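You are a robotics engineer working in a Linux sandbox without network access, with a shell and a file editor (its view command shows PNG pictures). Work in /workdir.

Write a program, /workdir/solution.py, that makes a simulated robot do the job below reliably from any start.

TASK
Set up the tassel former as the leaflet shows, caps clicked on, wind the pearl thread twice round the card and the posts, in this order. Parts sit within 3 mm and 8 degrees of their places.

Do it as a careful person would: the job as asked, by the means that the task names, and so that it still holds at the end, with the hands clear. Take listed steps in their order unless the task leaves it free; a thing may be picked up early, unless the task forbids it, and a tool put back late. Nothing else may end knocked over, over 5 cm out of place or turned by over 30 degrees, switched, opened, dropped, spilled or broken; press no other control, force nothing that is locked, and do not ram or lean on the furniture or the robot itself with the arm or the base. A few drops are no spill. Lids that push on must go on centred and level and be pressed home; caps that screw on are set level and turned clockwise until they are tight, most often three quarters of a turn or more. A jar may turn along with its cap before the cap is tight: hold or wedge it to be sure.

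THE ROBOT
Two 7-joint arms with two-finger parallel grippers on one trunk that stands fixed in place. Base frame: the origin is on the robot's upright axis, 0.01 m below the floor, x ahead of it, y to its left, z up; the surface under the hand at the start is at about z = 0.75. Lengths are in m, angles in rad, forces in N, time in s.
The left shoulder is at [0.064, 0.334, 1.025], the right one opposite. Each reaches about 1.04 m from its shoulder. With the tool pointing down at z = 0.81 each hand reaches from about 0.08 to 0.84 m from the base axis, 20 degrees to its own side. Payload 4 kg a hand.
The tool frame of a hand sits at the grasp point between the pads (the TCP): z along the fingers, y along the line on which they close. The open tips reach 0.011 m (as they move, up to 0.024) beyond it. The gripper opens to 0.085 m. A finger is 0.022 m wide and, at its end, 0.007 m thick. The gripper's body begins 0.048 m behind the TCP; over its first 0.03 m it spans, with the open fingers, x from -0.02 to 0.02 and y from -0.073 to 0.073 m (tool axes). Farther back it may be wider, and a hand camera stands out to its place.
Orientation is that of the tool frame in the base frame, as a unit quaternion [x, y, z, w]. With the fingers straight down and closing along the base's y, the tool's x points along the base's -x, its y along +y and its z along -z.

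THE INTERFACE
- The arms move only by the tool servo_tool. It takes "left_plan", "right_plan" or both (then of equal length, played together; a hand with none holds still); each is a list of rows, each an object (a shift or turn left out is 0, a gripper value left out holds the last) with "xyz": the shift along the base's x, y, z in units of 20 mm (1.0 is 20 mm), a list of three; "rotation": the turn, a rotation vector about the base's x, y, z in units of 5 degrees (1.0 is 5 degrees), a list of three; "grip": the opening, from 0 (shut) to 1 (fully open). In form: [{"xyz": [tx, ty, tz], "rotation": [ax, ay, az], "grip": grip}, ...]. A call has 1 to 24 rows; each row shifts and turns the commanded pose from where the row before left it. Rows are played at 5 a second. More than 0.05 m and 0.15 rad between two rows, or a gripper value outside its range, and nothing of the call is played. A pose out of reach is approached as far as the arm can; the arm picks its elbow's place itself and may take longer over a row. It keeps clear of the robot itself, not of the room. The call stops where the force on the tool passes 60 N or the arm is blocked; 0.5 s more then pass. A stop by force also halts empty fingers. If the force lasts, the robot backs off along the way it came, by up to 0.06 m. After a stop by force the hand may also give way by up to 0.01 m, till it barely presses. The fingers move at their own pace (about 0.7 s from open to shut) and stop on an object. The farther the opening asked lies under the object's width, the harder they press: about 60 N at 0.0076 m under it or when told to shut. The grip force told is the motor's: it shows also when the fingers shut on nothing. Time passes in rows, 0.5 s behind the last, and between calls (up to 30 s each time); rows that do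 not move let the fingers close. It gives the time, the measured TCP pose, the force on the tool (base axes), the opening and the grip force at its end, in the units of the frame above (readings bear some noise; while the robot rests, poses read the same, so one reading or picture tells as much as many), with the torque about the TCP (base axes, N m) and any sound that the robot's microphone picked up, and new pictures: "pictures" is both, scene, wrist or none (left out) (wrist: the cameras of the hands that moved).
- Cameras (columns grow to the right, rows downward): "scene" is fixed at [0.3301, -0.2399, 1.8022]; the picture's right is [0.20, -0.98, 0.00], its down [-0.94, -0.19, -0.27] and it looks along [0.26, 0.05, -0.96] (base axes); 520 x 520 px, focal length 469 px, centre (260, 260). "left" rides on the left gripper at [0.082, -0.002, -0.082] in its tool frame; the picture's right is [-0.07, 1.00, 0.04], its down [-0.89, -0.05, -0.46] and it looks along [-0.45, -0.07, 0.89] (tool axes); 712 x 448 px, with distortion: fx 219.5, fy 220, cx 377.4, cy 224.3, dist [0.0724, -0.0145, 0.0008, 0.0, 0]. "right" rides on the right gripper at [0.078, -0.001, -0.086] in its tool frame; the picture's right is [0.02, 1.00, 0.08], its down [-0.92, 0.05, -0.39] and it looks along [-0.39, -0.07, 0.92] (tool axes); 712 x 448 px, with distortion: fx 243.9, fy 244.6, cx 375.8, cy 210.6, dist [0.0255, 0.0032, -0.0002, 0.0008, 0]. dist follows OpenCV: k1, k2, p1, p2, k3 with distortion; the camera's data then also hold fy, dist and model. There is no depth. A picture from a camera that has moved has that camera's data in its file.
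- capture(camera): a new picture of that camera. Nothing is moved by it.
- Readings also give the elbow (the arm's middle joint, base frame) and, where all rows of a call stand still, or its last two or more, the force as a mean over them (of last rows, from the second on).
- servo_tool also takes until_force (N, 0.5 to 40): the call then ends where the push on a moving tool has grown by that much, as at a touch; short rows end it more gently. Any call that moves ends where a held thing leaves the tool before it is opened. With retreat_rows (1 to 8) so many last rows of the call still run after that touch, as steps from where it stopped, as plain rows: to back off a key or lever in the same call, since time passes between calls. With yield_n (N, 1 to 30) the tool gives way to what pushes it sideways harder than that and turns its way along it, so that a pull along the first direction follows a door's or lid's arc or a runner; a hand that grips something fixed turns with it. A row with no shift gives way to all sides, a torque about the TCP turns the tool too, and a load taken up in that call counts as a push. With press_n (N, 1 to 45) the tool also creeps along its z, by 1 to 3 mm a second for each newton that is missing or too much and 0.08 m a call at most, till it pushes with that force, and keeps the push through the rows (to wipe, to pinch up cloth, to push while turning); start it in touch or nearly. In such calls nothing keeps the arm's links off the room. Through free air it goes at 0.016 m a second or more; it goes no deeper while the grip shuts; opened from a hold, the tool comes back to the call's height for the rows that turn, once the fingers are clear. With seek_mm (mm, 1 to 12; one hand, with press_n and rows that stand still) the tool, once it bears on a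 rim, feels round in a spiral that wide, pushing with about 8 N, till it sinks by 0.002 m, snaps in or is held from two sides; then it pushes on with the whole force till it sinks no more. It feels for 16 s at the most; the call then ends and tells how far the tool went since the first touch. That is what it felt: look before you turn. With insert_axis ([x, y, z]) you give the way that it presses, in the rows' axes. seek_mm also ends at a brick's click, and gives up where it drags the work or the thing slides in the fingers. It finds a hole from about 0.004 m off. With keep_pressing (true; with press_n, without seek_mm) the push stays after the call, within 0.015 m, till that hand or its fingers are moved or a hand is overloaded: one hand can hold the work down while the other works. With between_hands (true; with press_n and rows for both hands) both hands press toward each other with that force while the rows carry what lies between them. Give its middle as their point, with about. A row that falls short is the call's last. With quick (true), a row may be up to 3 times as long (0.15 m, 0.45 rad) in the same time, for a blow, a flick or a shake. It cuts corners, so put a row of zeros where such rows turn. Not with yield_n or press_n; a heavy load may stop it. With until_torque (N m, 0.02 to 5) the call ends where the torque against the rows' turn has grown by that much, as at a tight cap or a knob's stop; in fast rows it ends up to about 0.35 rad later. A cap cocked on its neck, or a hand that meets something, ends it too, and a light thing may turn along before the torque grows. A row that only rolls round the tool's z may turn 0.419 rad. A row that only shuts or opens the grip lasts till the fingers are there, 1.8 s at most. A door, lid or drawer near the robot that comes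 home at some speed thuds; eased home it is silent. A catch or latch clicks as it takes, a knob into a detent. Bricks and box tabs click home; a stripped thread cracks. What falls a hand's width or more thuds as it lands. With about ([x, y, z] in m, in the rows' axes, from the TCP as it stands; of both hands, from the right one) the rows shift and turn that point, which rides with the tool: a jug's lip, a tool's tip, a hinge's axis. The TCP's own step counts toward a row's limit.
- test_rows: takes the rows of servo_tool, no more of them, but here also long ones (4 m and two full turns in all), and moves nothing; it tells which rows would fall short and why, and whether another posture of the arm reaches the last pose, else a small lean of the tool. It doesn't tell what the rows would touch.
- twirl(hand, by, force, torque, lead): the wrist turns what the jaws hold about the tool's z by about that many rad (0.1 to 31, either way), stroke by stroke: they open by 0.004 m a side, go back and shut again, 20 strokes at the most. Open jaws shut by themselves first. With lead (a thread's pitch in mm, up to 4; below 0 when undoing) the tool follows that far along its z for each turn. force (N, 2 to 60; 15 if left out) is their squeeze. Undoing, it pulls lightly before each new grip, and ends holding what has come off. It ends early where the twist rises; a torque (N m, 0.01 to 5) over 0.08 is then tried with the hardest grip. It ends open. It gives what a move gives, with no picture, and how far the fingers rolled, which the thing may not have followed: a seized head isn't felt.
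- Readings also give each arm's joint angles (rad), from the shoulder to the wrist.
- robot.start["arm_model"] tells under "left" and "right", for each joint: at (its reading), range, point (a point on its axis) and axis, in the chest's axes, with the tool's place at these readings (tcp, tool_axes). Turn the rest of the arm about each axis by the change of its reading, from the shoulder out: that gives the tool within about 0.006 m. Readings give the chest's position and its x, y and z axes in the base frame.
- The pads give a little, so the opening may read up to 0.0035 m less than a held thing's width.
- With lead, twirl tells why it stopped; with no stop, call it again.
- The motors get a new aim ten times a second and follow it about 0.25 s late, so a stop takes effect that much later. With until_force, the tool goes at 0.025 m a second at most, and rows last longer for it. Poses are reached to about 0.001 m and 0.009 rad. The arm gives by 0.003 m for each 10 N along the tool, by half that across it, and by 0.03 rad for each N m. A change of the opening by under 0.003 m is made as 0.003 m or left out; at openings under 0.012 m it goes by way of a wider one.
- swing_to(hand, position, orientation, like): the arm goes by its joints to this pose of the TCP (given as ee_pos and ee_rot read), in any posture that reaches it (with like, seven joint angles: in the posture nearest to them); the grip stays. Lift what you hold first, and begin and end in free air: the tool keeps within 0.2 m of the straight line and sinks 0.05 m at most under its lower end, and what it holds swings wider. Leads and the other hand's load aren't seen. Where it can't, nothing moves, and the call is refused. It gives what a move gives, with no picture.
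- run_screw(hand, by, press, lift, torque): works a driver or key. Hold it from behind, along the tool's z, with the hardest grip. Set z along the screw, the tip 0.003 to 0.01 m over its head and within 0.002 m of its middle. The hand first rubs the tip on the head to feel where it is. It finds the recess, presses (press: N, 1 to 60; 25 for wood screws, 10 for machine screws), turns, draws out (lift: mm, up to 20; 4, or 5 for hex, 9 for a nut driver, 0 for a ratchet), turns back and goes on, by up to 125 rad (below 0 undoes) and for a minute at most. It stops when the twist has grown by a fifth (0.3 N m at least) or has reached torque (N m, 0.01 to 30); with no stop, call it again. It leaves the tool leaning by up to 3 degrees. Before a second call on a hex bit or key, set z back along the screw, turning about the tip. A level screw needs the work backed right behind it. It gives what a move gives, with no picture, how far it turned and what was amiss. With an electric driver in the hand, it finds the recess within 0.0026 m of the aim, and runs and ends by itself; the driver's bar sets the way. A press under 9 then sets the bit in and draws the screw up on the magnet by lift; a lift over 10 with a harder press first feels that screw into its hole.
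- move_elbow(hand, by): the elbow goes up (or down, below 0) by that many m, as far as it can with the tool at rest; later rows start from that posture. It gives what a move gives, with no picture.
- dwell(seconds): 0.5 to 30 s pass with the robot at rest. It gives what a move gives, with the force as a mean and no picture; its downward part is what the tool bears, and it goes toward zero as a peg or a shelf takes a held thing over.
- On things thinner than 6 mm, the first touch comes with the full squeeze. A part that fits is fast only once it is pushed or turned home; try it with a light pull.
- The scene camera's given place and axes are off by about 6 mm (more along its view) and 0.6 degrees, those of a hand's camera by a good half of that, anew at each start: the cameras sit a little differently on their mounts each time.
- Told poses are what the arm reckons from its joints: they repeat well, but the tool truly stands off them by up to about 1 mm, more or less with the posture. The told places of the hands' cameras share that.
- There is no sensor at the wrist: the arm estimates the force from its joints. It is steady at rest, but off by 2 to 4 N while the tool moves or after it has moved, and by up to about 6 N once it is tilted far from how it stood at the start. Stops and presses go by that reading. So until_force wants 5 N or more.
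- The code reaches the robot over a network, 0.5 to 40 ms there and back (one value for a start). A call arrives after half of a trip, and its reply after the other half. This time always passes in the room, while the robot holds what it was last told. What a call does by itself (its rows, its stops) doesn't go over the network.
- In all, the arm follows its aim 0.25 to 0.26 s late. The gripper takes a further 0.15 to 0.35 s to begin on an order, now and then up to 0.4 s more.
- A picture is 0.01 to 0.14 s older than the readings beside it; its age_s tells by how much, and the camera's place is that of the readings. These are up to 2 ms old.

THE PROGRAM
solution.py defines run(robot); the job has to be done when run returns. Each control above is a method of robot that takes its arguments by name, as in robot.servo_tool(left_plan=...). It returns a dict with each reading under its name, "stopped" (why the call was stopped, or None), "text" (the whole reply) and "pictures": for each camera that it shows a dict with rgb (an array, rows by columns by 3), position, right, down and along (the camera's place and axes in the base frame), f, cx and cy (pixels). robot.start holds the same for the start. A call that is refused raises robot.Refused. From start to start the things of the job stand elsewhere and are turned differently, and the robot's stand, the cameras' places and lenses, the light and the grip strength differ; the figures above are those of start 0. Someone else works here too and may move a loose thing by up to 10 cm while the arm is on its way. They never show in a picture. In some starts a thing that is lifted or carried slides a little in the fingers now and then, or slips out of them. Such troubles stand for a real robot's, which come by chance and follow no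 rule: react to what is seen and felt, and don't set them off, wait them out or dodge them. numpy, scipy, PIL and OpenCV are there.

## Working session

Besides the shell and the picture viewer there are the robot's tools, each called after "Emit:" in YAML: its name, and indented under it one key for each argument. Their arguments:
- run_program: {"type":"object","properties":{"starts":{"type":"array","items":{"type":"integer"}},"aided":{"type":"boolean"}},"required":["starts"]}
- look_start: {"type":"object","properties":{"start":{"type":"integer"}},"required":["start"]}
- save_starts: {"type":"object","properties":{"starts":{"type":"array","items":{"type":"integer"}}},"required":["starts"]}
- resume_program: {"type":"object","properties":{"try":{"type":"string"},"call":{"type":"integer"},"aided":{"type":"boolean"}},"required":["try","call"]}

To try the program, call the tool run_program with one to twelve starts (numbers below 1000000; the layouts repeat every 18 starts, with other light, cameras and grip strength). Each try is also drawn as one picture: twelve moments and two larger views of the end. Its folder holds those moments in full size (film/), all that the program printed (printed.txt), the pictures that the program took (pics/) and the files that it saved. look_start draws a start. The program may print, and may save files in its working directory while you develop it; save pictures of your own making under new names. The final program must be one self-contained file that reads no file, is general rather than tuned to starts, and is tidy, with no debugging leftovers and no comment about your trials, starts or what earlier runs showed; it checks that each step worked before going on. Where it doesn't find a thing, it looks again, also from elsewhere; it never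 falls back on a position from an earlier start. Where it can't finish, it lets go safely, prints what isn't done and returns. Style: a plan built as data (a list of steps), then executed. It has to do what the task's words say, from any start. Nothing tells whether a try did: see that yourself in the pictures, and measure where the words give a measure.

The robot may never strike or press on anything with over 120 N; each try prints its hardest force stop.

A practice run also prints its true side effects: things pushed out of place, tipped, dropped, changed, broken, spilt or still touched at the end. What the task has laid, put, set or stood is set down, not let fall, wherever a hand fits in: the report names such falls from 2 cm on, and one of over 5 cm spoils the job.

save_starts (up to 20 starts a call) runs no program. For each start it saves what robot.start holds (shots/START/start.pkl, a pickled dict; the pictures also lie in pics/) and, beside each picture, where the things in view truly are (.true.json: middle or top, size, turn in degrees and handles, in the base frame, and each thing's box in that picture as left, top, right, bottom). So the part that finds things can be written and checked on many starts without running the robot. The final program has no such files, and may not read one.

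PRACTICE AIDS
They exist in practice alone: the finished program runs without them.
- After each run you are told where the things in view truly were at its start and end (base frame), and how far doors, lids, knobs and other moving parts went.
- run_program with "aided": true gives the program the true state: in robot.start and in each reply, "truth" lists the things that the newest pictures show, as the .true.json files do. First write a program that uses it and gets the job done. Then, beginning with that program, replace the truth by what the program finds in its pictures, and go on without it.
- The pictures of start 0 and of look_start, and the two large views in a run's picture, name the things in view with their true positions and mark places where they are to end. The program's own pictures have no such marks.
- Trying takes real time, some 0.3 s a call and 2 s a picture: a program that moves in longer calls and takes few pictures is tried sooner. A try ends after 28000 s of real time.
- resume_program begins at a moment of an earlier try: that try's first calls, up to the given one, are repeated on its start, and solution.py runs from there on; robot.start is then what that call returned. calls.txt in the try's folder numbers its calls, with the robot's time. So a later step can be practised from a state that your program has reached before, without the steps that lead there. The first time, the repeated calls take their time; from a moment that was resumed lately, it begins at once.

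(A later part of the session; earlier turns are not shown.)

```bash
cd /workdir; cat src/d_arm.py src/e_plan.py
```

```text
# ---------------------------------------------------------------- the arms

WRIST_TO_TCP, UPPER_ARM, FOREARM, STRETCH = 0.3095, 0.421, 0.3144, 0.7275
# How far the elbow may stand out to the side, in degrees about the line from shoulder to wrist.
SWIVELS = np.arange(10, 105, 0.5)
# The joint angles that are used: clear of the joints' ends, and of a straight shoulder, elbow or wrist.
JOINT_RANGES = np.array([(-2.8, 2.8), (0.25, 2), (-2.8, 2.8), (0.28, 2.42), (-0.7, 2.75), (0.55, 1.92), (-2.85, 2.85)])
FULLY_OPEN = 0.085


class Trouble(Exception):
    """Something did not go as planned; the step may be tried again."""


def attitude(heading, lean, roll=0):
    """Tool axes with the fingers leaning from straight down toward a heading, the camera on top."""
    angles = np.stack(np.broadcast_arrays(heading, roll, np.negative(lean)), -1)
    return Rotation.from_euler("ZXY", angles, degrees=True).as_matrix() * [1, -1, -1]


def raised(pose, height):
    return frame(height * Z) @ pose


class Arm:
    """One arm with its gripper and camera, and the part that it holds."""

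    def __init__(self, robot, reading, name):
        self.robot, self.reading, self.name = robot, reading, name
        self.side = 1 if name == "left" else -1
        upright, level = reading["arm_model"][name]["point"][:2]
        self.shoulder = reading["chest position"] + np.r_[upright[:2], level[2]] @ reading["chest axes"]
        picture = reading["pictures"][name]
        self.camera, self.eye = Camera(picture), carry(inv(self.pose), picture["position"])
        self.other = self.part = self.hold = self.width = self.origin = self.heard = None

    def call(self, control, **arguments):
        try:
            reply = getattr(self.robot, control)(**arguments)
        except self.robot.Refused as refusal:
            raise Trouble(f"{control} was refused: {refusal}") from None
        self.reading.update(reply)
        self.heard = str(reply.get("heard"))
        return reply

    def read(self, what):
        return np.array(self.reading[f"{self.name}_{what}"], float)

    @property
    def pose(self):
        return frame(self.read("ee_pos"), Rotation.from_quat(self.read("ee_rot")).as_matrix())

    @property
    def gap(self):
        return float(self.read("finger_gap"))

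    @property
    def holding(self):
        return self.part is not None and self.gap > max(0.4 * self.width, self.width - 0.0033)

    def boxes(self, gap=None):
        return gripper_boxes(self.gap if gap is None else gap, self.eye)

    def placed(self, pose=None):
        return [((self.pose if pose is None else pose) @ local, half) for local, half in self.boxes()]

    def angles(self, poses):
        """Heading, lean and roll, with the heading in the range that this wrist can turn through."""
        euler = Rotation.from_matrix(poses[..., :3, :3] * [1, -1, -1]).as_euler("ZXY", degrees=True)
        middle = -70 * self.side
        return np.stack([wrap(euler[..., 0] - middle) + middle, -euler[..., 2], euler[..., 1]], -1)

    def postures(self, poses, swivels):
        """The joint angles and the elbow's place for each tool pose and each swivel."""
        wrist = (poses[:, :3, 3] - WRIST_TO_TCP * poses[:, :3, 2] - self.shoulder)[:, None]
        reach = np.clip(norm(wrist, axis=-1, keepdims=True), 0.2, UPPER_ARM + FOREARM - 1e-4)
        line, out = unit(wrist), unit(np.cross(Z, wrist))
        along = (UPPER_ARM ** 2 - FOREARM ** 2 + reach ** 2) / (2 * reach)
        swivels = np.reshape(swivels, (-1, 1)) * DEG
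        across = np.cross(line, out) * np.cos(swivels) + self.side * out * np.sin(swivels)
        elbow = along * line + np.sqrt(UPPER_ARM ** 2 - along ** 2) * across
        hinge = np.cross(across, line)
        upper, fore = (np.stack([np.cross(hinge, link), hinge, link], -1)
                       for link in (unit(elbow), unit(reach * line - elbow)))
        hand = np.swapaxes(fore, -1, -2) @ poses[:, None, :3, :3] * [-1, -1, 1]

        def ball(axes, first_sign):
            return [first_sign * np.arctan2(axes[..., 1, 2], axes[..., 0, 2]), np.arccos(axes[..., 2, 2].clip(-1, 1)),
                    self.side * np.arctan2(axes[..., 2, 1], -axes[..., 2, 0])]

        bend = np.arccos((upper[..., 2] * fore[..., 2]).sum(-1))
        return np.stack(ball(upper, -self.side) + [bend] + ball(hand, self.side), -1), self.shoulder + elbow

    @property
    def swivel(self):
        return SWIVELS[norm(self.postures(self.pose[None], SWIVELS)[1][0] - self.read("elbow"), axis=1).argmin()]

    def eased(self, poses, hold=None, part=None):
        """The poses, leaned by a few degrees about the held part's foot where the arm is too short for them."""
        hold, part = (hold, part) if part else (self.hold, self.part)
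        pivots = (poses @ hold)[:, :3, 3] + part.shape.skin[:, 2].min() * Z if part else poses[:, :3, 3]
        home, back = self.shoulder - pivots, poses[:, :3, 3] - WRIST_TO_TCP * poses[:, :3, 2] - pivots
        a, b = norm(home, axis=1), norm(back, axis=1)
        now, widest = np.arccos(np.clip([(home * back).sum(1), (a * a + b * b - STRETCH ** 2) / 2] / a / b, -1, 1))
        turns = unit(np.cross(back, home)) * np.clip(now - widest, 0, 4.5 * DEG)[:, None]
        levers = poses[:, :3, 3] - pivots
        return nudged(poses, np.c_[Rotation.from_rotvec(turns).apply(levers) - levers, turns])

    def comfort(self, poses, swivels):
        """For each tool pose and each swivel, the least margin to any limit and how awkward it is."""
        joints, elbow = self.postures(poses, swivels)
        wrist = (poses[:, :3, 3] - WRIST_TO_TCP * poses[:, :3, 2])[:, None] + 0 * elbow
        over_table = [elbow[..., 2] - WORK_HEIGHT - 0.16, wrist[..., 2] - WORK_HEIGHT - 0.1]
        under_shelf = [np.maximum(1.28 - joint[..., 2], 0.5 - joint[..., 0]) for joint in (elbow, wrist)]
        margins = np.concatenate([joints - JOINT_RANGES[:, 0], JOINT_RANGES[:, 1] - joints,
                                  8 * np.stack(over_table + under_shelf + [wrist[..., 0] - 0.18], -1)], -1)
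        return margins.min(-1), (np.maximum(1 - margins / 0.45, 0) ** 2).sum(-1) + ((swivels - 55) / 80) ** 2

    def strain(self, poses, slack=0.0):
        """How awkward each tool pose is for this arm (inf: out of reach)."""
        margin, cost = self.comfort(poses, np.arange(20, 100, 15))
        heading = self.angles(poses)[:, 0] * -self.side
        fine = (margin > -slack) & (np.abs(heading[:, None] - 70) < 165)
        return np.where(fine, cost, np.inf).min(1) + ((heading - 30) / 150) ** 2

    def prepare(self, poses):
        """Move the elbow so that the arm gets through as many of the poses as it can; tells how many.

        On its way the arm takes the postures that change its joints least, so the elbow drifts.
        """
        poses = np.array([self.pose] + poses)
        (joints, elbows), (margin, cost) = self.postures(poses, SWIVELS), self.comfort(poses, SWIVELS)
        now = SWIVELS.searchsorted(self.swivel)
        fine = margin > min(-0.08, margin[0, now] - 0.02)
        fine[1:, [0, -1]] = False
        track = [[now] + [start for start in range(10, len(SWIVELS), 15)
                          if fine[0, min(start, now):max(start, now) + 1].all()]]
        for before, after in zip(joints, joints[1:]):
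            track.append(norm(after - before[track[-1], None], axis=-1).argmin(1))
        visited = np.arange(len(poses))[:, None], np.array(track)
        counts = fine[visited].cumprod(0).sum(0) - 1
        bother = (visited[1][0] != now) * (0.3 if len(poses) > 8 else 10)
        best = np.lexsort((cost[visited].mean(0) / 2 + cost[visited][-1] + bother, -counts))[0]
        if counts[best] < 1:
            raise Trouble(f"the {self.name} arm has no posture for its way")
        if best:
            by = elbows[0, track[0][best], 2] - self.read("elbow")[2]
            self.call("move_elbow", hand=self.name, by=float(np.clip(by, -0.4, 0.4)))
        return counts[best] if counts[best] == len(poses) - 1 else max(1, 2 * counts[best] // 3)

    def aimed(self, eye, heading, lean):
        """The tool pose that puts the camera at this place."""
        axes = attitude(heading, lean)
        return frame(eye - axes @ self.eye, axes)

    def between(self, start, end, step, at_least=0):
        """Poses from start to end, close enough together to be rows."""
        a, b = self.angles(start), self.angles(end)
        count = int(max(norm(end[:3, 3] - start[:3, 3]) / step, norm(b - a) / 7, at_least)) + 1
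        return [frame(place, attitude(*angles)) for place, angles in
                zip(np.linspace(start[:3, 3], end[:3, 3], count + 1)[1:], np.linspace(a, b, count + 1)[1:])]

    def move(self, legs, gap=None, **options):
        """Go through legs of (pose, step). Tells whether the tool touched something on the way."""
        way, poses = [self.pose], [self.pose]
        for pose, step in legs:
            way += list(self.eased(np.array(self.between(way[-1], pose, step))))
        # A joint that is hurried lags, and the others make up for it, which throws the elbow off.
        haste = np.abs(wrap(np.diff(self.postures(np.array(way), [55, self.swivel])[0], axis=0) / DEG)).max((1, 2)) / 9
        for pose, count in zip(way[1:], haste):
            poses += self.between(poses[-1], pose, 0.045, min(count, 3))
        grip = {} if gap is None else {"grip": gap / FULLY_OPEN}
        while len(poses) > 1:
            count = min(24, len(poses) if options or len(poses) < 7 else self.prepare(poses[1:]))
            rows = [{"xyz": ((b - a)[:3, 3] / 0.02).tolist(),
                     "rotation": (Rotation.from_matrix((b @ inv(a))[:3, :3]).as_rotvec() / DEG / 5).tolist(), **grip}
                    for a, b in zip(poses[:count], poses[1:])]
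            reply, poses = self.call("servo_tool", **{f"{self.name}_plan": rows}, **options), poses[count:]
            if self.part is not None and not self.holding:
                raise Trouble(f"the {self.part.kind} slipped out of the fingers")
            if reply["stopped"] and "until_force" in options:
                return True
            if reply["stopped"] or any("out of reach" in key for key in reply):
                raise Trouble(f"the {self.name} arm did not get where it should")
        return False

    def go(self, pose, step=0.02, **options):
        return self.move([(pose, step)], **options)

    def grip(self, gap):
        self.call("servo_tool", **{f"{self.name}_plan": [{"grip": float(np.clip(gap / FULLY_OPEN, 0, 1))}]})

    def swing(self, pose):
        self.call("swing_to", hand=self.name, position=pose[:3, 3].tolist(),
                  orientation=Rotation.from_matrix(pose[:3, :3]).as_quat().tolist(),
                  like=self.postures(pose[None], 55)[0][0, 0].tolist())

    @property
    def twisted(self):
        """Whether the arm is in none of the postures that are planned with."""
        return norm(self.postures(self.pose[None], SWIVELS)[0][0] - self.read("joint angles"), axis=1).min() > 1

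    def look(self):
        picture = self.call("capture", camera=self.name)["pictures"][self.name]
        return View(self.camera, picture, self.placed() + self.other.placed(), self.pose, self.gap)


# ---------------------------------------------------------------- choosing a grasp

class Handling(NamedTuple):
    """How a kind of part is held and put in its place; lengths in mm."""
    widths: dict        # turn of the closing line from the part's y: (width, cost)
    grip_height: float  # of the gripped point, along the part's z
    offset: float       # how far that point may lie off the pads' middle line
    bite: tuple         # how far it lies inside the pads: at least, and at best
    lean: float         # of the fingers, at best
    seat: float = 0     # height of the part's middle over the stand's foot
    entry: float = 0    # height over the seat at which it meets what guides it
    hover: float = 0    # height over the seat at which it is lined up


def all_round(width):
    return {spin: (width, 0) for spin in range(0, 360, 15)}


HANDLING = {
    "post": Handling({0: (18, 0), 180: (18, 0), 90: (14, 0.8), 270: (14, 0.8)}, 39, 8, (2, 12), 30, 72, 20, 40),
    "collar": Handling({0: (37.2, 0), 180: (37.2, 0), 90: (33.2, 1), 270: (33.2, 1)}, 0, 4, (-2, 3), 33, 42, 92, 106),
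    "card": Handling({90: (2, 0), 270: (2, 0)}, 36, 0, (11, 11), 22, 88, 80, 92),
    "cap": Handling(all_round(24), -2.5, 8, (2.4, 6), 18, 137, 9, 16),
    "bead": Handling(all_round(18), 0, 7, (2.5, 5), 20),
}
ROUND = ("cap", "bead")
TWO_SIDED = ("collar", "card")


class Grasp(NamedTuple):
    cost: float
    arm: Arm
    pick: np.ndarray        # the tool pose that takes the part
    width: float
    opening: float
    spin: float             # turn of the closing line from the part's y
    end_lean: float         # the lean at which the part lies as wanted
    put: np.ndarray = None  # the tool pose that sets it down
    short: float = 0        # the last bit of the way, which it slides by itself where the fingers do not fit


def seat_pose(bench, kind, side):
    return bench.stand @ frame(np.array([0, side * SOCKET_Y, HANDLING[kind].seat]) * bench.k)


def take_pose(bench, part, point, axes, width, end_lean, drop):
    """The tool pose with these axes that holds the point deepest while the fingertips clear the
    surface, here and (but for the drop allowed) where it is set down; and that depth in mm."""
    handling = HANDLING[part.kind]
    bites = lattice(span(handling.offset, 1), [0], np.arange(handling.bite[0], handling.bite[1] + 0.1, 0.4))
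    tips = (bites * [-1, 0, 1] * MM)[:, None] + lattice([-0.0105, 0.0105], span(width / 2 + 0.008, width / 2 + 0.008)[::2], [0])
    here = point + tips @ axes.T
    spare = (4 if part.kind == "bead" else 1.2 + 2.5 * (part.misses % 2) * (part.kind == "collar")) * MM
    end_axes = attitude(0, end_lean)
    underside = ((carry(part.pose, part.shape.skin) - point) @ axes @ end_axes[2]).min()
    fine = ((here[..., 2] > bench.floor(here, 2.5) + spare) & (tips @ end_axes[2] > underside - drop)).all(1)
    depth = np.minimum(bites[:, 2], 12 - np.abs(bites[:, 0]) * 1.15)
    best = np.where(fine, depth - 0.1 * np.abs(bites[:, 0]), -np.inf).argmax()
    if not fine[best] or depth[best] < handling.bite[0]:
        return None, 0
    return frame(point - axes @ (bites[best] * [1, 0, -1] * MM + tip_reach(width) * Z), axes), depth[best]


def crowding(bench, arm, poses, gap, but):
    """A cost for how near the gripper comes to other things (inf where it would touch them)."""
    room = clearance(poses, arm.boxes(gap), bench.obstacles(but))
    above = clearance(poses, arm.boxes(gap), bench.ground(2.5))
    return np.where((room > 0.0015) & (above > -0.0005), (0.003 / np.maximum(room, 0.001)) ** 1.5, np.inf)


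def grasps(bench, arm, part, tilt, drop):
    """The best ways to take the part such that it can be set down with its axis at this tilt."""
    handling, axes, found = HANDLING[part.kind], part.pose[:3, :3], []
    if part.kind == "bead":
        axes = turn(Z, bearing(axes[:, 2]))[:3, :3]
    elif part.kind == "cap":
        level = unit(np.cross(Z + 1e-4 * X, axes[:, 2]))
        axes = np.c_[np.cross(level, axes[:, 2]), level, axes[:, 2]]
    chance = np.random.default_rng(part.misses)
    lowered = range(0, 90, 20) if part.kind == "post" and not part.upright else [0]
    for (spin, (width, cost)), lower in itertools.product(handling.widths.items(), lowered):
        line, width = axes @ turn(Z, spin)[:3, 1], width * bench.k
        point = carry(part.pose, (handling.grip_height - lower) * bench.k * Z)
        if abs(line[2]) > 0.55:
            continue
        cost += lower / 60 + 2 * line[2] ** 2 + 2 * np.sin(spin * DEG) ** 2 * (part.kind == "bead")
        for lean in range(-25, 76, 5):
            tool = attitude(bearing(line) - 90, lean, np.arcsin(line[2]) / DEG)
            axis = axes[:, 2] @ tool
            upright = np.arctan2(axis[0], -axis[2]) / DEG
            end_lean = wrap(upright + tilt - 20, 180 if part.kind in TWO_SIDED else 360) + 20
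            if not -50 < end_lean < 80:
                continue
            pick, depth = take_pose(bench, part, point, tool, width, end_lean, drop)
            if pick is not None:
                total = (cost + abs(end_lean - handling.lean) / 35 + ((lean - 25) / 60) ** 2
                         + (handling.bite[1] - depth) / (1 + np.ptp(handling.bite))
                         + 0.3 * min(part.misses, 3) * chance.random())
                found += [Grasp(total + dearer, arm, pick, width, width + more, spin, end_lean)
                          for more, dearer in ((0.014, 0), (0.007, 0.5))]
    if not found:
        return []
    picks, openings = np.array([grasp.pick for grasp in found]), np.array([grasp.opening for grasp in found])
    costs = np.array([grasp.cost for grasp in found]) + arm.strain(picks) / 2 + arm.strain(raised(picks, 0.05)) / 2
    for opening in np.unique(openings[np.isfinite(costs)]):
        chosen = (openings == opening) & np.isfinite(costs)
        costs[chosen] += crowding(bench, arm, picks[chosen], opening, part)
    return [found[i]._replace(cost=costs[i]) for i in np.argsort(costs)[:24] if np.isfinite(costs[i])]


def with_put(bench, part, grasp, places, headings, hover):
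    """The grasp with the best of the tool poses that bring the part's middle to one of the places."""
    arm, hold = grasp.arm, inv(grasp.pick) @ part.pose
    puts = np.array([frame(place - axes @ hold[:3, 3], axes) for place in places
                     for axes in attitude(np.asarray(headings), grasp.end_lean)])
    over = arm.eased(raised(puts, hover), hold, part)
    costs = (arm.strain(puts) + arm.strain(over)) / 2 + 30 * norm((over - puts)[:, :3, 2], axis=1)
    costs += norm(puts[:, :3, 3] - part.place, axis=1)
    chosen = np.argsort(costs)[:30]
    costs = costs[chosen] + crowding(bench, arm, raised(puts[chosen], 0.002), grasp.width + 0.006, part)
    return grasp._replace(cost=grasp.cost + costs.min(), put=puts[chosen[costs.argmin()]])


def cheapest(options):
    best = min(options, key=first, default=None)
    return best if best is not None and np.isfinite(best.cost) else None


def plan_to_seat(bench, arms, part, side):
    """A grasp with which the part can go straight to its seat, or None."""
    seat, hover = seat_pose(bench, part.kind, side), HANDLING[part.kind].hover * bench.k
    choices = [grasp._replace(cost=grasp.cost + 0.25 * arm.side) for arm in arms
               for grasp in grasps(bench, arm, part, 0, -0.0005) if part.kind == "post" or 0 <= grasp.end_lean < 61]
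    for short in (0, 0.005, 0.01, 0.015) if part.kind == "card" else (0,):
        options = []
        for grasp in choices:
            turns = np.arange(0, 360, 15) if part.kind in ROUND else np.array([0, 180]) + grasp.spin
            options.append(with_put(bench, part, grasp._replace(short=short), [seat[:3, 3] + short * Z],
                                    bearing(seat[:3, 0]) + turns, hover + 0.003 - short))
        if cheapest(options):
            return cheapest(options)
    return None


def plan_to_spot(bench, arms, part):
    """A grasp with which the part can be set down at a free spot: upright, or else on its side."""
    if part.kind == "card":
        return None
    spots, options = bench.free_spots(part), []
    may_lie = part.pose[2, 2] < {"cap": -0.2, "post": 0.9}.get(part.kind, -2)
    for arm, tilt in itertools.product(arms, (0, 90, -90) if may_lie else (0,)):
        for grasp in grasps(bench, arm, part, tilt, 0.002)[:12]:
            turned = attitude(0, grasp.end_lean) @ grasp.pick[:3, :3].T @ part.pose[:3, :3]
            height, headings = -(part.shape.skin @ turned[2]).min(), np.arange(0, 360, 20)
            if tilt and part.kind == "post":
                headings = 80 - bearing(turned[:, 2]) + span(40, 20)
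            grasp = grasp._replace(cost=grasp.cost + (3.2 if tilt else 1.2))
            options.append(with_put(bench, part, grasp, spots + height * Z, headings, 0.05))
    return cheapest(options)


def winding_way(start, end):
    """Evenly spaced bearings and places, in the stand's frame, on a rounded loop about the former."""
    bearings = np.linspace(start, end, 1000)
    ahead, left = np.cos(bearings * DEG), np.sin(bearings * DEG)
    radius = ((ahead / np.where(ahead > 0, 0.078, 0.04)) ** 4 + (left / 0.105) ** 4) ** -0.25
    places = np.c_[radius * ahead, radius * left, np.full(len(radius), 0.108)]
    walked = np.r_[0, np.cumsum(norm(np.diff(places, axis=0), axis=1))]
    chosen = np.r_[np.searchsorted(walked, np.arange(0, walked[-1], 0.012)), -1]
    return bearings[chosen], places[chosen]
```

```bash
cd /workdir; sed -n 1,300p src/f_job.py
```

```text
# ---------------------------------------------------------------- the job

# Where the board may be looked for from: the camera's place, heading and lean.
OUTLOOKS = [((0.55, -0.17, 1.15), 0, 26), ((0.5, -0.42, 1.15), 0, 30), ((0.55, 0.08, 1.13), 25, 32)]
# Views of the board, with the camera's place in the board's frame. The first has bare table behind the fingers.
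TOUR = {
    "right": [((-0.15, -0.1, 0.29), 0, 38), ((-0.08, 0.14, 0.29), -15, 30), ((-0.03, 0.02, 0.29), 80, 25),
              ((-0.03, -0.28, 0.3), 65, 32), ((-0.06, -0.17, 0.3), 0, 34), ((0, -0.04, 0.28), 0, 28)],
    "left": [((-0.15, 0.17, 0.29), 0, 38), ((-0.03, 0.17, 0.29), -75, 42), ((-0.02, 0.3, 0.3), -10, 36),
             ((-0.02, 0.48, 0.33), 0, 36)],
}
FRONT_VIEWS = [(-0.9, 0.45), (-0.9, -0.45)]
# Sideways tries, in mm, when a part meets the rim of its guide.
FEELERS = [(0, 0), (0, 1.1), (0, -1.1), (1.3, 0), (-1.3, 0), (1.1, 1.3), (-1.1, -1.3), (1.1, -1.3), (-1.1, 1.3),
           (0, 2.3), (0, -2.3), (0, 3.5), (0, -3.5), (2.5, 0), (-2.5, 0)]
# Bearings of the bead from the stand, counted on through the turns. The thread comes from the left and
# behind, and first lies against the former at the right post, so the two turns are counted from there.
WINDING_START, WINDING_END = 90, -100 - 2 * 360


class Job:
    def __init__(self, robot):
        reading = dict(robot.start)
        self.arms = self.right, self.left = Arm(robot, reading, "right"), Arm(robot, reading, "left")
        self.right.other, self.left.other = self.left, self.right
        self.bench = self.lost_at = self.stuck = None
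        self.clicked, self.wound = set(), WINDING_START

    # ------------------------------------------------------------ moving

    @staticmethod
    def rest_pose(arm):
        return frame([0.47, arm.side * 0.4 - 0.06, 0.99], attitude(0, 22))

    def is_parked(self, *arms):
        return all(norm(arm.pose - self.rest_pose(arm)) < 0.05 for arm in arms or self.arms)

    def park(self, *arms):
        for arm in arms or self.arms:
            if not self.is_parked(arm):
                self.travel(arm, self.rest_pose(arm), FULLY_OPEN)

    def travel(self, arm, goal, gap=None, step=0.035):
        """Go up, across and down to the goal, as low and as straight as the things in the way allow."""
        start, carried = arm.pose, arm.boxes() + arm.boxes(gap)
        if arm.part:
            carried = arm.boxes() + arm.part.shape.placed(arm.hold)
        obstacles = self.bench.obstacles(arm.part) + arm.other.placed()
        aside = np.cross(Z, (goal - start)[:3, 3])
        levels = self.bench.table + np.arange(0.05, 0.33, 0.015)
        drawbacks = levels + (norm(aside) > 0.15 and not arm.part) * (levels < self.bench.table + 0.15)
        ends = []
        for pose in (start, goal):
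            above = np.array([pose] + [raised(pose, max(level - pose[2, 3], 0)) for level in levels])
            ends.append(above[np.isfinite(arm.strain(arm.eased(above[1:]), 0.04)).cumprod().cumsum()])
        routes = []
        for i, detour in sorted(itertools.product(range(len(levels)), span(0.12, 0.04)),
                                key=lambda choice: drawbacks[choice[0]] + 0.8 * abs(choice[1])):
            up, over = ends[0][i], ends[1][i]
            middle = (up + over)[:3, 3] / 2 + detour * unit(aside)
            middle[2] = max(middle[2], levels[i])
            via = frame(middle, attitude(*(arm.angles(up) + arm.angles(over)) / 2))
            way = arm.eased(np.array([up] + arm.between(up, via, 0.012) + arm.between(via, over, 0.012)))
            if np.isfinite(arm.strain(way, 0.06)).all():
                routes.append((min(clearance(way, carried, obstacles).min(),
                                   clearance(way, carried, self.bench.ground()).min() - 0.012), up, via, over))
                if routes[-1][0] > 0.013:
                    break
        room, up, via, over = max(routes, key=lambda route: round(route[0], 3), default=(0, None, None, None))
        if room < 0.002:
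            stash("noway", arm=arm.name, goal=goal, gap=gap)  #DEV
            raise Trouble(f"there is no free way for the {arm.name} hand")
        slow = min(step, 0.02)
        arm.move([(up, slow), (up, 1), (via, step), (over, step), (over, 1), (goal, slow)], gap)

    def look_from(self, arm, choices):
        """A picture from the best of the choices (drawback, camera's place, heading, lean), or None."""
        poses = np.array([arm.aimed(*choice[1:]) for choice in choices])
        room = clearance(poses, arm.boxes(FULLY_OPEN),
                         self.bench.obstacles() + self.bench.ground() + arm.other.placed())
        costs = np.where(room > 0.025, [choice[0] for choice in choices] + arm.strain(poses, -0.05), np.inf)
        if not np.isfinite(costs.min()):
            return None
        self.travel(arm, poses[costs.argmin()], FULLY_OPEN)
        return arm.look()

    def look_round(self, place, height, directions):
        """Pictures of a place from above it, each from a slope (ahead, left) as the nearer arm sees it."""
        arm = self.left if place[1] > 0.1 else self.right
        self.park(arm.other)
        straight, views = bearing(place - arm.shoulder), []
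        for ahead, left in directions:
            choices = [(3 * abs(back) + 10 * more + abs(swerve) / 60,
                        place + (height + more) * carry(turn(Z, straight + swerve), [ahead - back, left, 1]),
                        straight + swerve, 15 - 0.7 * np.arctan(ahead - back) / DEG)
                       for back in (-0.4, -0.2, 0, 0.2, 0.4, 0.7) for more in (0, 0.03, 0.06, 0.1, 0.14)
                       for swerve in span(45, 15)]
            views.append(self.look_from(arm, choices))
        if not any(views):
            raise Trouble("the hand cannot get its camera there")
        return [view for view in views if view]

    def watch(self, arm):
        """Bring the hand's camera to where it sees the stand and the other hand's part from the side."""
        stand, holder, choices = self.bench.stand, arm.other, []
        skin, gripper = carry(holder.pose @ holder.hold, holder.part.shape.skin), holder.placed()
        top = max(skin[:, 2].mean() - stand[2, 3] + 0.025, 0.165)
        for distance, height, lean, turned in lattice(np.arange(0.18, 0.4, 0.03), np.arange(0.17, 0.35, 0.02),
                                                      (50, 56, 62, 68, 74), range(10, 101, 10)):
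            direction = bearing(stand[:3, 0]) - arm.side * turned
            heading, eye = np.clip(direction, -50, 50), stand[:3, 3] + carry(turn(Z, direction), [-distance, 0, height])
            top_in_sight = height - distance * np.cos((direction - heading) * DEG) * np.tan((76 - lean) * DEG)
            if top < top_in_sight < top + 0.045 and abs(direction - heading) < 36:
                aslant = abs(wrap(direction - bearing(holder.pose[:3, 1]), 180))
                drawback = aslant / 15 if holder.part.kind == "card" else abs(aslant - 28) / 35
                drawback += 8 * (distance + height) + (lean - 50) / 60 + 0.3 / (0.05 + in_sight(eye, skin, gripper))
                choices.append((drawback, eye, heading, lean))
        view = self.look_from(arm, choices)
        if view is None:
            raise Trouble("there is no place to watch the stand from")
        note("watch", carry(inv(stand) @ arm.pose, arm.eye), arm.angles(arm.pose), in_sight(carry(arm.pose, arm.eye), skin, gripper))  #DEV
        return view

    # ------------------------------------------------------------ looking

    def tour(self, arm, finger_views=None):
        views = []
        for eye, heading, lean in TOUR[arm.name]:
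            view = self.look_from(arm, [(30 * abs(back), carry(self.bench.board, eye) - back * X, heading,
                                         lean + 150 * back) for back in span(0.12, 0.03)])
            if view and finger_views == []:
                arm.grip(0.02)
                finger_views += [copy.copy(view), arm.look()]
            views += [view] if view else []
        return views

    def survey(self):
        """Find the board, the stand, the leaflet and the parts, and learn the cameras' errors."""
        for arm in (self.left, self.right):
            arm.swing(self.rest_pose(arm))
        for eye, heading, lean in OUTLOOKS:
            self.right.go(self.right.aimed(eye, heading, lean), 0.04)
            outlook = self.right.look()
            bench = self.bench = Bench.discover(outlook)
            if bench:
                break
        else:
            raise Trouble("the board with the stand is not to be seen")
        fingers = []
        views = [outlook] + self.tour(self.right, fingers)
        bench.calibrate(views, fingers, known=False)
        bench.find_leaflet(views)
        stash("survey", views)  #DEV
        note("stand", versus("stand", bench.stand), "scale", bench.scale, self.right.camera.mount[:3, 3] / MM)  #DEV
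        # The card shows only its edge from up here: its holder counts as filled until it is looked at closely.
        bench.parts.append(Part("card", bench.shapes["card"], raised(bench.holders()[2][0], 32 * bench.k)))
        for kind in ("post", "post", "cap", "cap", "collar", "collar"):
            part = bench.search(views, kind, bench.board[:3, 3], 0.42, POSTURES[kind][:1])
            note("survey", kind, bench.last[:5], part and versus(kind, part.pose))  #DEV
            bench.parts += [part] if part else []
        self.park(self.right)
        fingers = []
        views = self.tour(self.left, fingers)
        bench.calibrate(views, fingers, known=True)
        bead = bench.search(views, "bead", carry(bench.board, [0.1, 0.42, 0]), 0.4, POSTURES["bead"])
        note("survey bead", bench.last[:5], bead and versus("bead", bead.pose))  #DEV
        bench.parts += [bead] if bead else []
        self.park(self.left)

    def hunt(self, kind):
        """Look for a part that is not where it was: near where it went missing, then everywhere."""
        bench = self.bench

        def looks():
            if self.lost_at is not None:
                place, self.lost_at = np.r_[self.lost_at[:2], bench.table], None
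                yield self.look_round(place, 0.31, [(-0.35, 0.35), (-0.35, -0.35), (0.05, 0)]), place, 0.25
            for arm in self.arms:
                self.park(arm.other)
                yield self.tour(arm), carry(bench.board, [0, 0.2 * arm.side + 0.1, 0]), 0.5

        for views, middle, reach in looks():
            stash("hunt " + kind, views, middle=middle, reach=reach)  #DEV
            part = bench.search(views, kind, middle, reach, POSTURES[kind])
            note("hunt", kind, bench.last[:6], part and versus(kind, part.pose))  #DEV
            if part:
                bench.parts.append(part)
                return part
        raise Trouble(f"no loose {kind} is to be seen")

    def inspect(self, part):
        """Look closely at how a part lies now."""
        bench = self.bench
        directions = [(-0.4, 0.55), (-0.4, -0.55)] + [(0.5, 0)] * (part.kind in ("cap", "card"))
        for _ in range(3):
            views = self.look_round(part.place, 0.17, directions)
            stash("inspect " + part.kind, views, part)  #DEV
            bench.parts.remove(part)
            bench.prepare(views, part.kind)
            postures = [posture for posture in POSTURES[part.kind]
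                        if part.kind == "cap" or abs(abs(posture[0][2, 2]) - abs(part.pose[2, 2])) < 0.75]
            merit, pose = bench.fit(views, part.shape, part.place, postures or POSTURES[part.kind])
            note("inspect", part.kind, bench.last, versus(part.kind, pose))  #DEV
            if merit < SURE:
                other = bench.search(views, part.kind, part.place, 0.14, POSTURES[part.kind])
                note(" search", bench.last[:5], other and versus(part.kind, other.pose))  #DEV
                if other and (other.merit > merit + 0.1 or merit < FOUND):
                    merit, pose = other.merit, other.pose
            show("inspect", views[:2], part.shape, pose)  #DEV
            if merit < FOUND:
                self.lost_at = part.place
                raise Trouble(f"the {part.kind} is not where it was")
            moved, part.pose = norm(pose[:3, 3] - part.place), pose
            bench.parts.append(part)
            if moved < 0.025:
                break
        return views

    def register(self, views):
        """Find the stand anew in the first picture, and bring the other pictures in line with it."""
        bench, main = self.bench, views[0]
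        mounted = [(part.shape, inv(bench.stand) @ part.pose) for part in bench.parts
                   if part.seat is not None and part.kind == "post"]
        others = [box for part in bench.parts if part.seat is None or part.kind != "post" for box in part.boxes]
        for view in views:
            view.expect("green", others + bench.leaflet)

        def state(x):
            return nudged(bench.stand, [*x[:3], 0, 0, x[3]]), nudged(bench.board, [*x[4:6], x[2], 0, 0, x[6]])

        def sightings(view, pose, stand, board):
            things = [(bench.shapes["stand"], stand), (bench.shapes["board"], board)]
            things += [(shape, stand @ local) for shape, local in mounted]
            return [(view, shape, inv(pose) @ where) for shape, where in things]

        stand, board = state(settle(lambda x: sightings(main, main.pose, *state(x)),
                                    [0.003, 0.003, 0.0001, 0.02, 0.003, 0.003, 0.01], (6, 4, 2.5, 1.5)))
        note(" register", versus("stand", stand), [support([v], bench.shapes["stand"], stand[None])[0] for v in views])  #DEV
        if support(views, bench.shapes["stand"], stand[None])[0] < FOUND:
            merit, top, _ = max((find_rectangle(view, stand[:3, 3] + 0.012 * Z, 0.12, (0.05, 0.07), span(60, 2),
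                                                [bench.scale], 0.002) for view in views), key=first)
            if merit > FOUND:
                bench.put_stand(raised(top, -0.012))
            raise Trouble("the stand is not where it was")
        bench.board = board
        bench.put_stand(stand)
        for view in views[1:]:
            shift = settle(lambda x: sightings(view, nudged(view.pose, x), stand, board),
                           spread(1, 1, 1, 0.15, 0.15, 0.15))
            view.told = nudged(view.pose, shift) @ inv(view.camera.mount)

    def measure_hold(self, arm, views):
        """See how the held part sits in the fingers."""
        part = arm.part
        part.pose = arm.pose @ arm.hold
        stash("held " + part.kind, views, part)  #DEV
        self.register(views)
        self.bench.prepare(views, part.kind, part)
        axes = arm.pose[:3, :3]
        grip = arm.pose @ frame((tip_reach(arm.gap) - 0.008) * Z)
        slides = lattice(span(6, 2), [0], span(6, 3), [0], span(12, 2 if part.kind in ("post", "card") else 6), [0])
        if part.kind == "cap":
            slides = slides[slides[:, 4] == 0]
        poses = nudged(grip, slides * spread(1, 1, 1, 1, 1, 1), axes) @ inv(grip) @ part.pose
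        doubt = spread(1.2, 0.3, 1.2, 0.3, 1.5, 0.3)
        unlikely = 0.09 * np.tanh(norm(slides * [1, 1, 1, 0, 0.5, 0], axis=1) / 6)
        part.pose = refine(views, part.shape, climb(views, part.shape, poses, doubt, axes, unlikely), doubt, axes)
        note(" held", (inv(arm.pose) @ part.pose - arm.hold)[:3, 3] / MM, Rotation.from_matrix((inv(arm.pose) @ part.pose @ inv(arm.hold))[:3, :3]).as_rotvec() / DEG, versus(part.kind, part.pose), [support([view], part.shape, part.pose[None])[0] for view in views])  #DEV
        show("held", views, part.shape, part.pose)  #DEV
        arm.hold = inv(arm.pose) @ part.pose

    # ------------------------------------------------------------ taking and setting down

    def pick(self, part, grasp, views):
        arm = grasp.arm
        part.misses += 1
        self.park(arm.other)
        self.travel(arm, raised(grasp.pick, 0.04), grasp.opening)
        close = arm.look()
        self.bench.prepare([close], part.kind, part)
        hold = inv(grasp.pick) @ part.pose
        level = spread(0.7, 0.7, 0.01, 0.01, 0.01, 0.01 if part.kind in ROUND else 1)
        part.pose = refine([close] + views[-1:], part.shape, part.pose, level)
        note(" over", versus(part.kind, part.pose), support([close], part.shape, part.pose[None]))  #DEV
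        show("over", [close], part.shape, part.pose)  #DEV
        if support([close], part.shape, part.pose[None])[0] < -0.15:
            raise Trouble(f"the {part.kind} is no longer under the hand")
        goal = part.pose @ inv(hold)
        if arm.go(goal, 0.005, until_force=7):
            if arm.pose[2, 3] - goal[2, 3] > 0.002:
                raise Trouble(f"the fingers met something on their way to the {part.kind}")
            arm.go(raised(arm.pose, 0.0007))
        arm.grip(grasp.width - 0.004)
        note(" gap", arm.gap / MM, grasp.width / MM, (arm.pose - goal)[:3, 3] / MM)  #DEV
        if not max(0.4 * grasp.width, grasp.width - 0.003) < arm.gap < grasp.width + 0.0022:
            arm.grip(grasp.opening)
            raise Trouble(f"the fingers did not get the {part.kind} properly")
        arm.part, arm.width, arm.origin, arm.hold = part, grasp.width, part.pose, inv(arm.pose) @ part.pose
```

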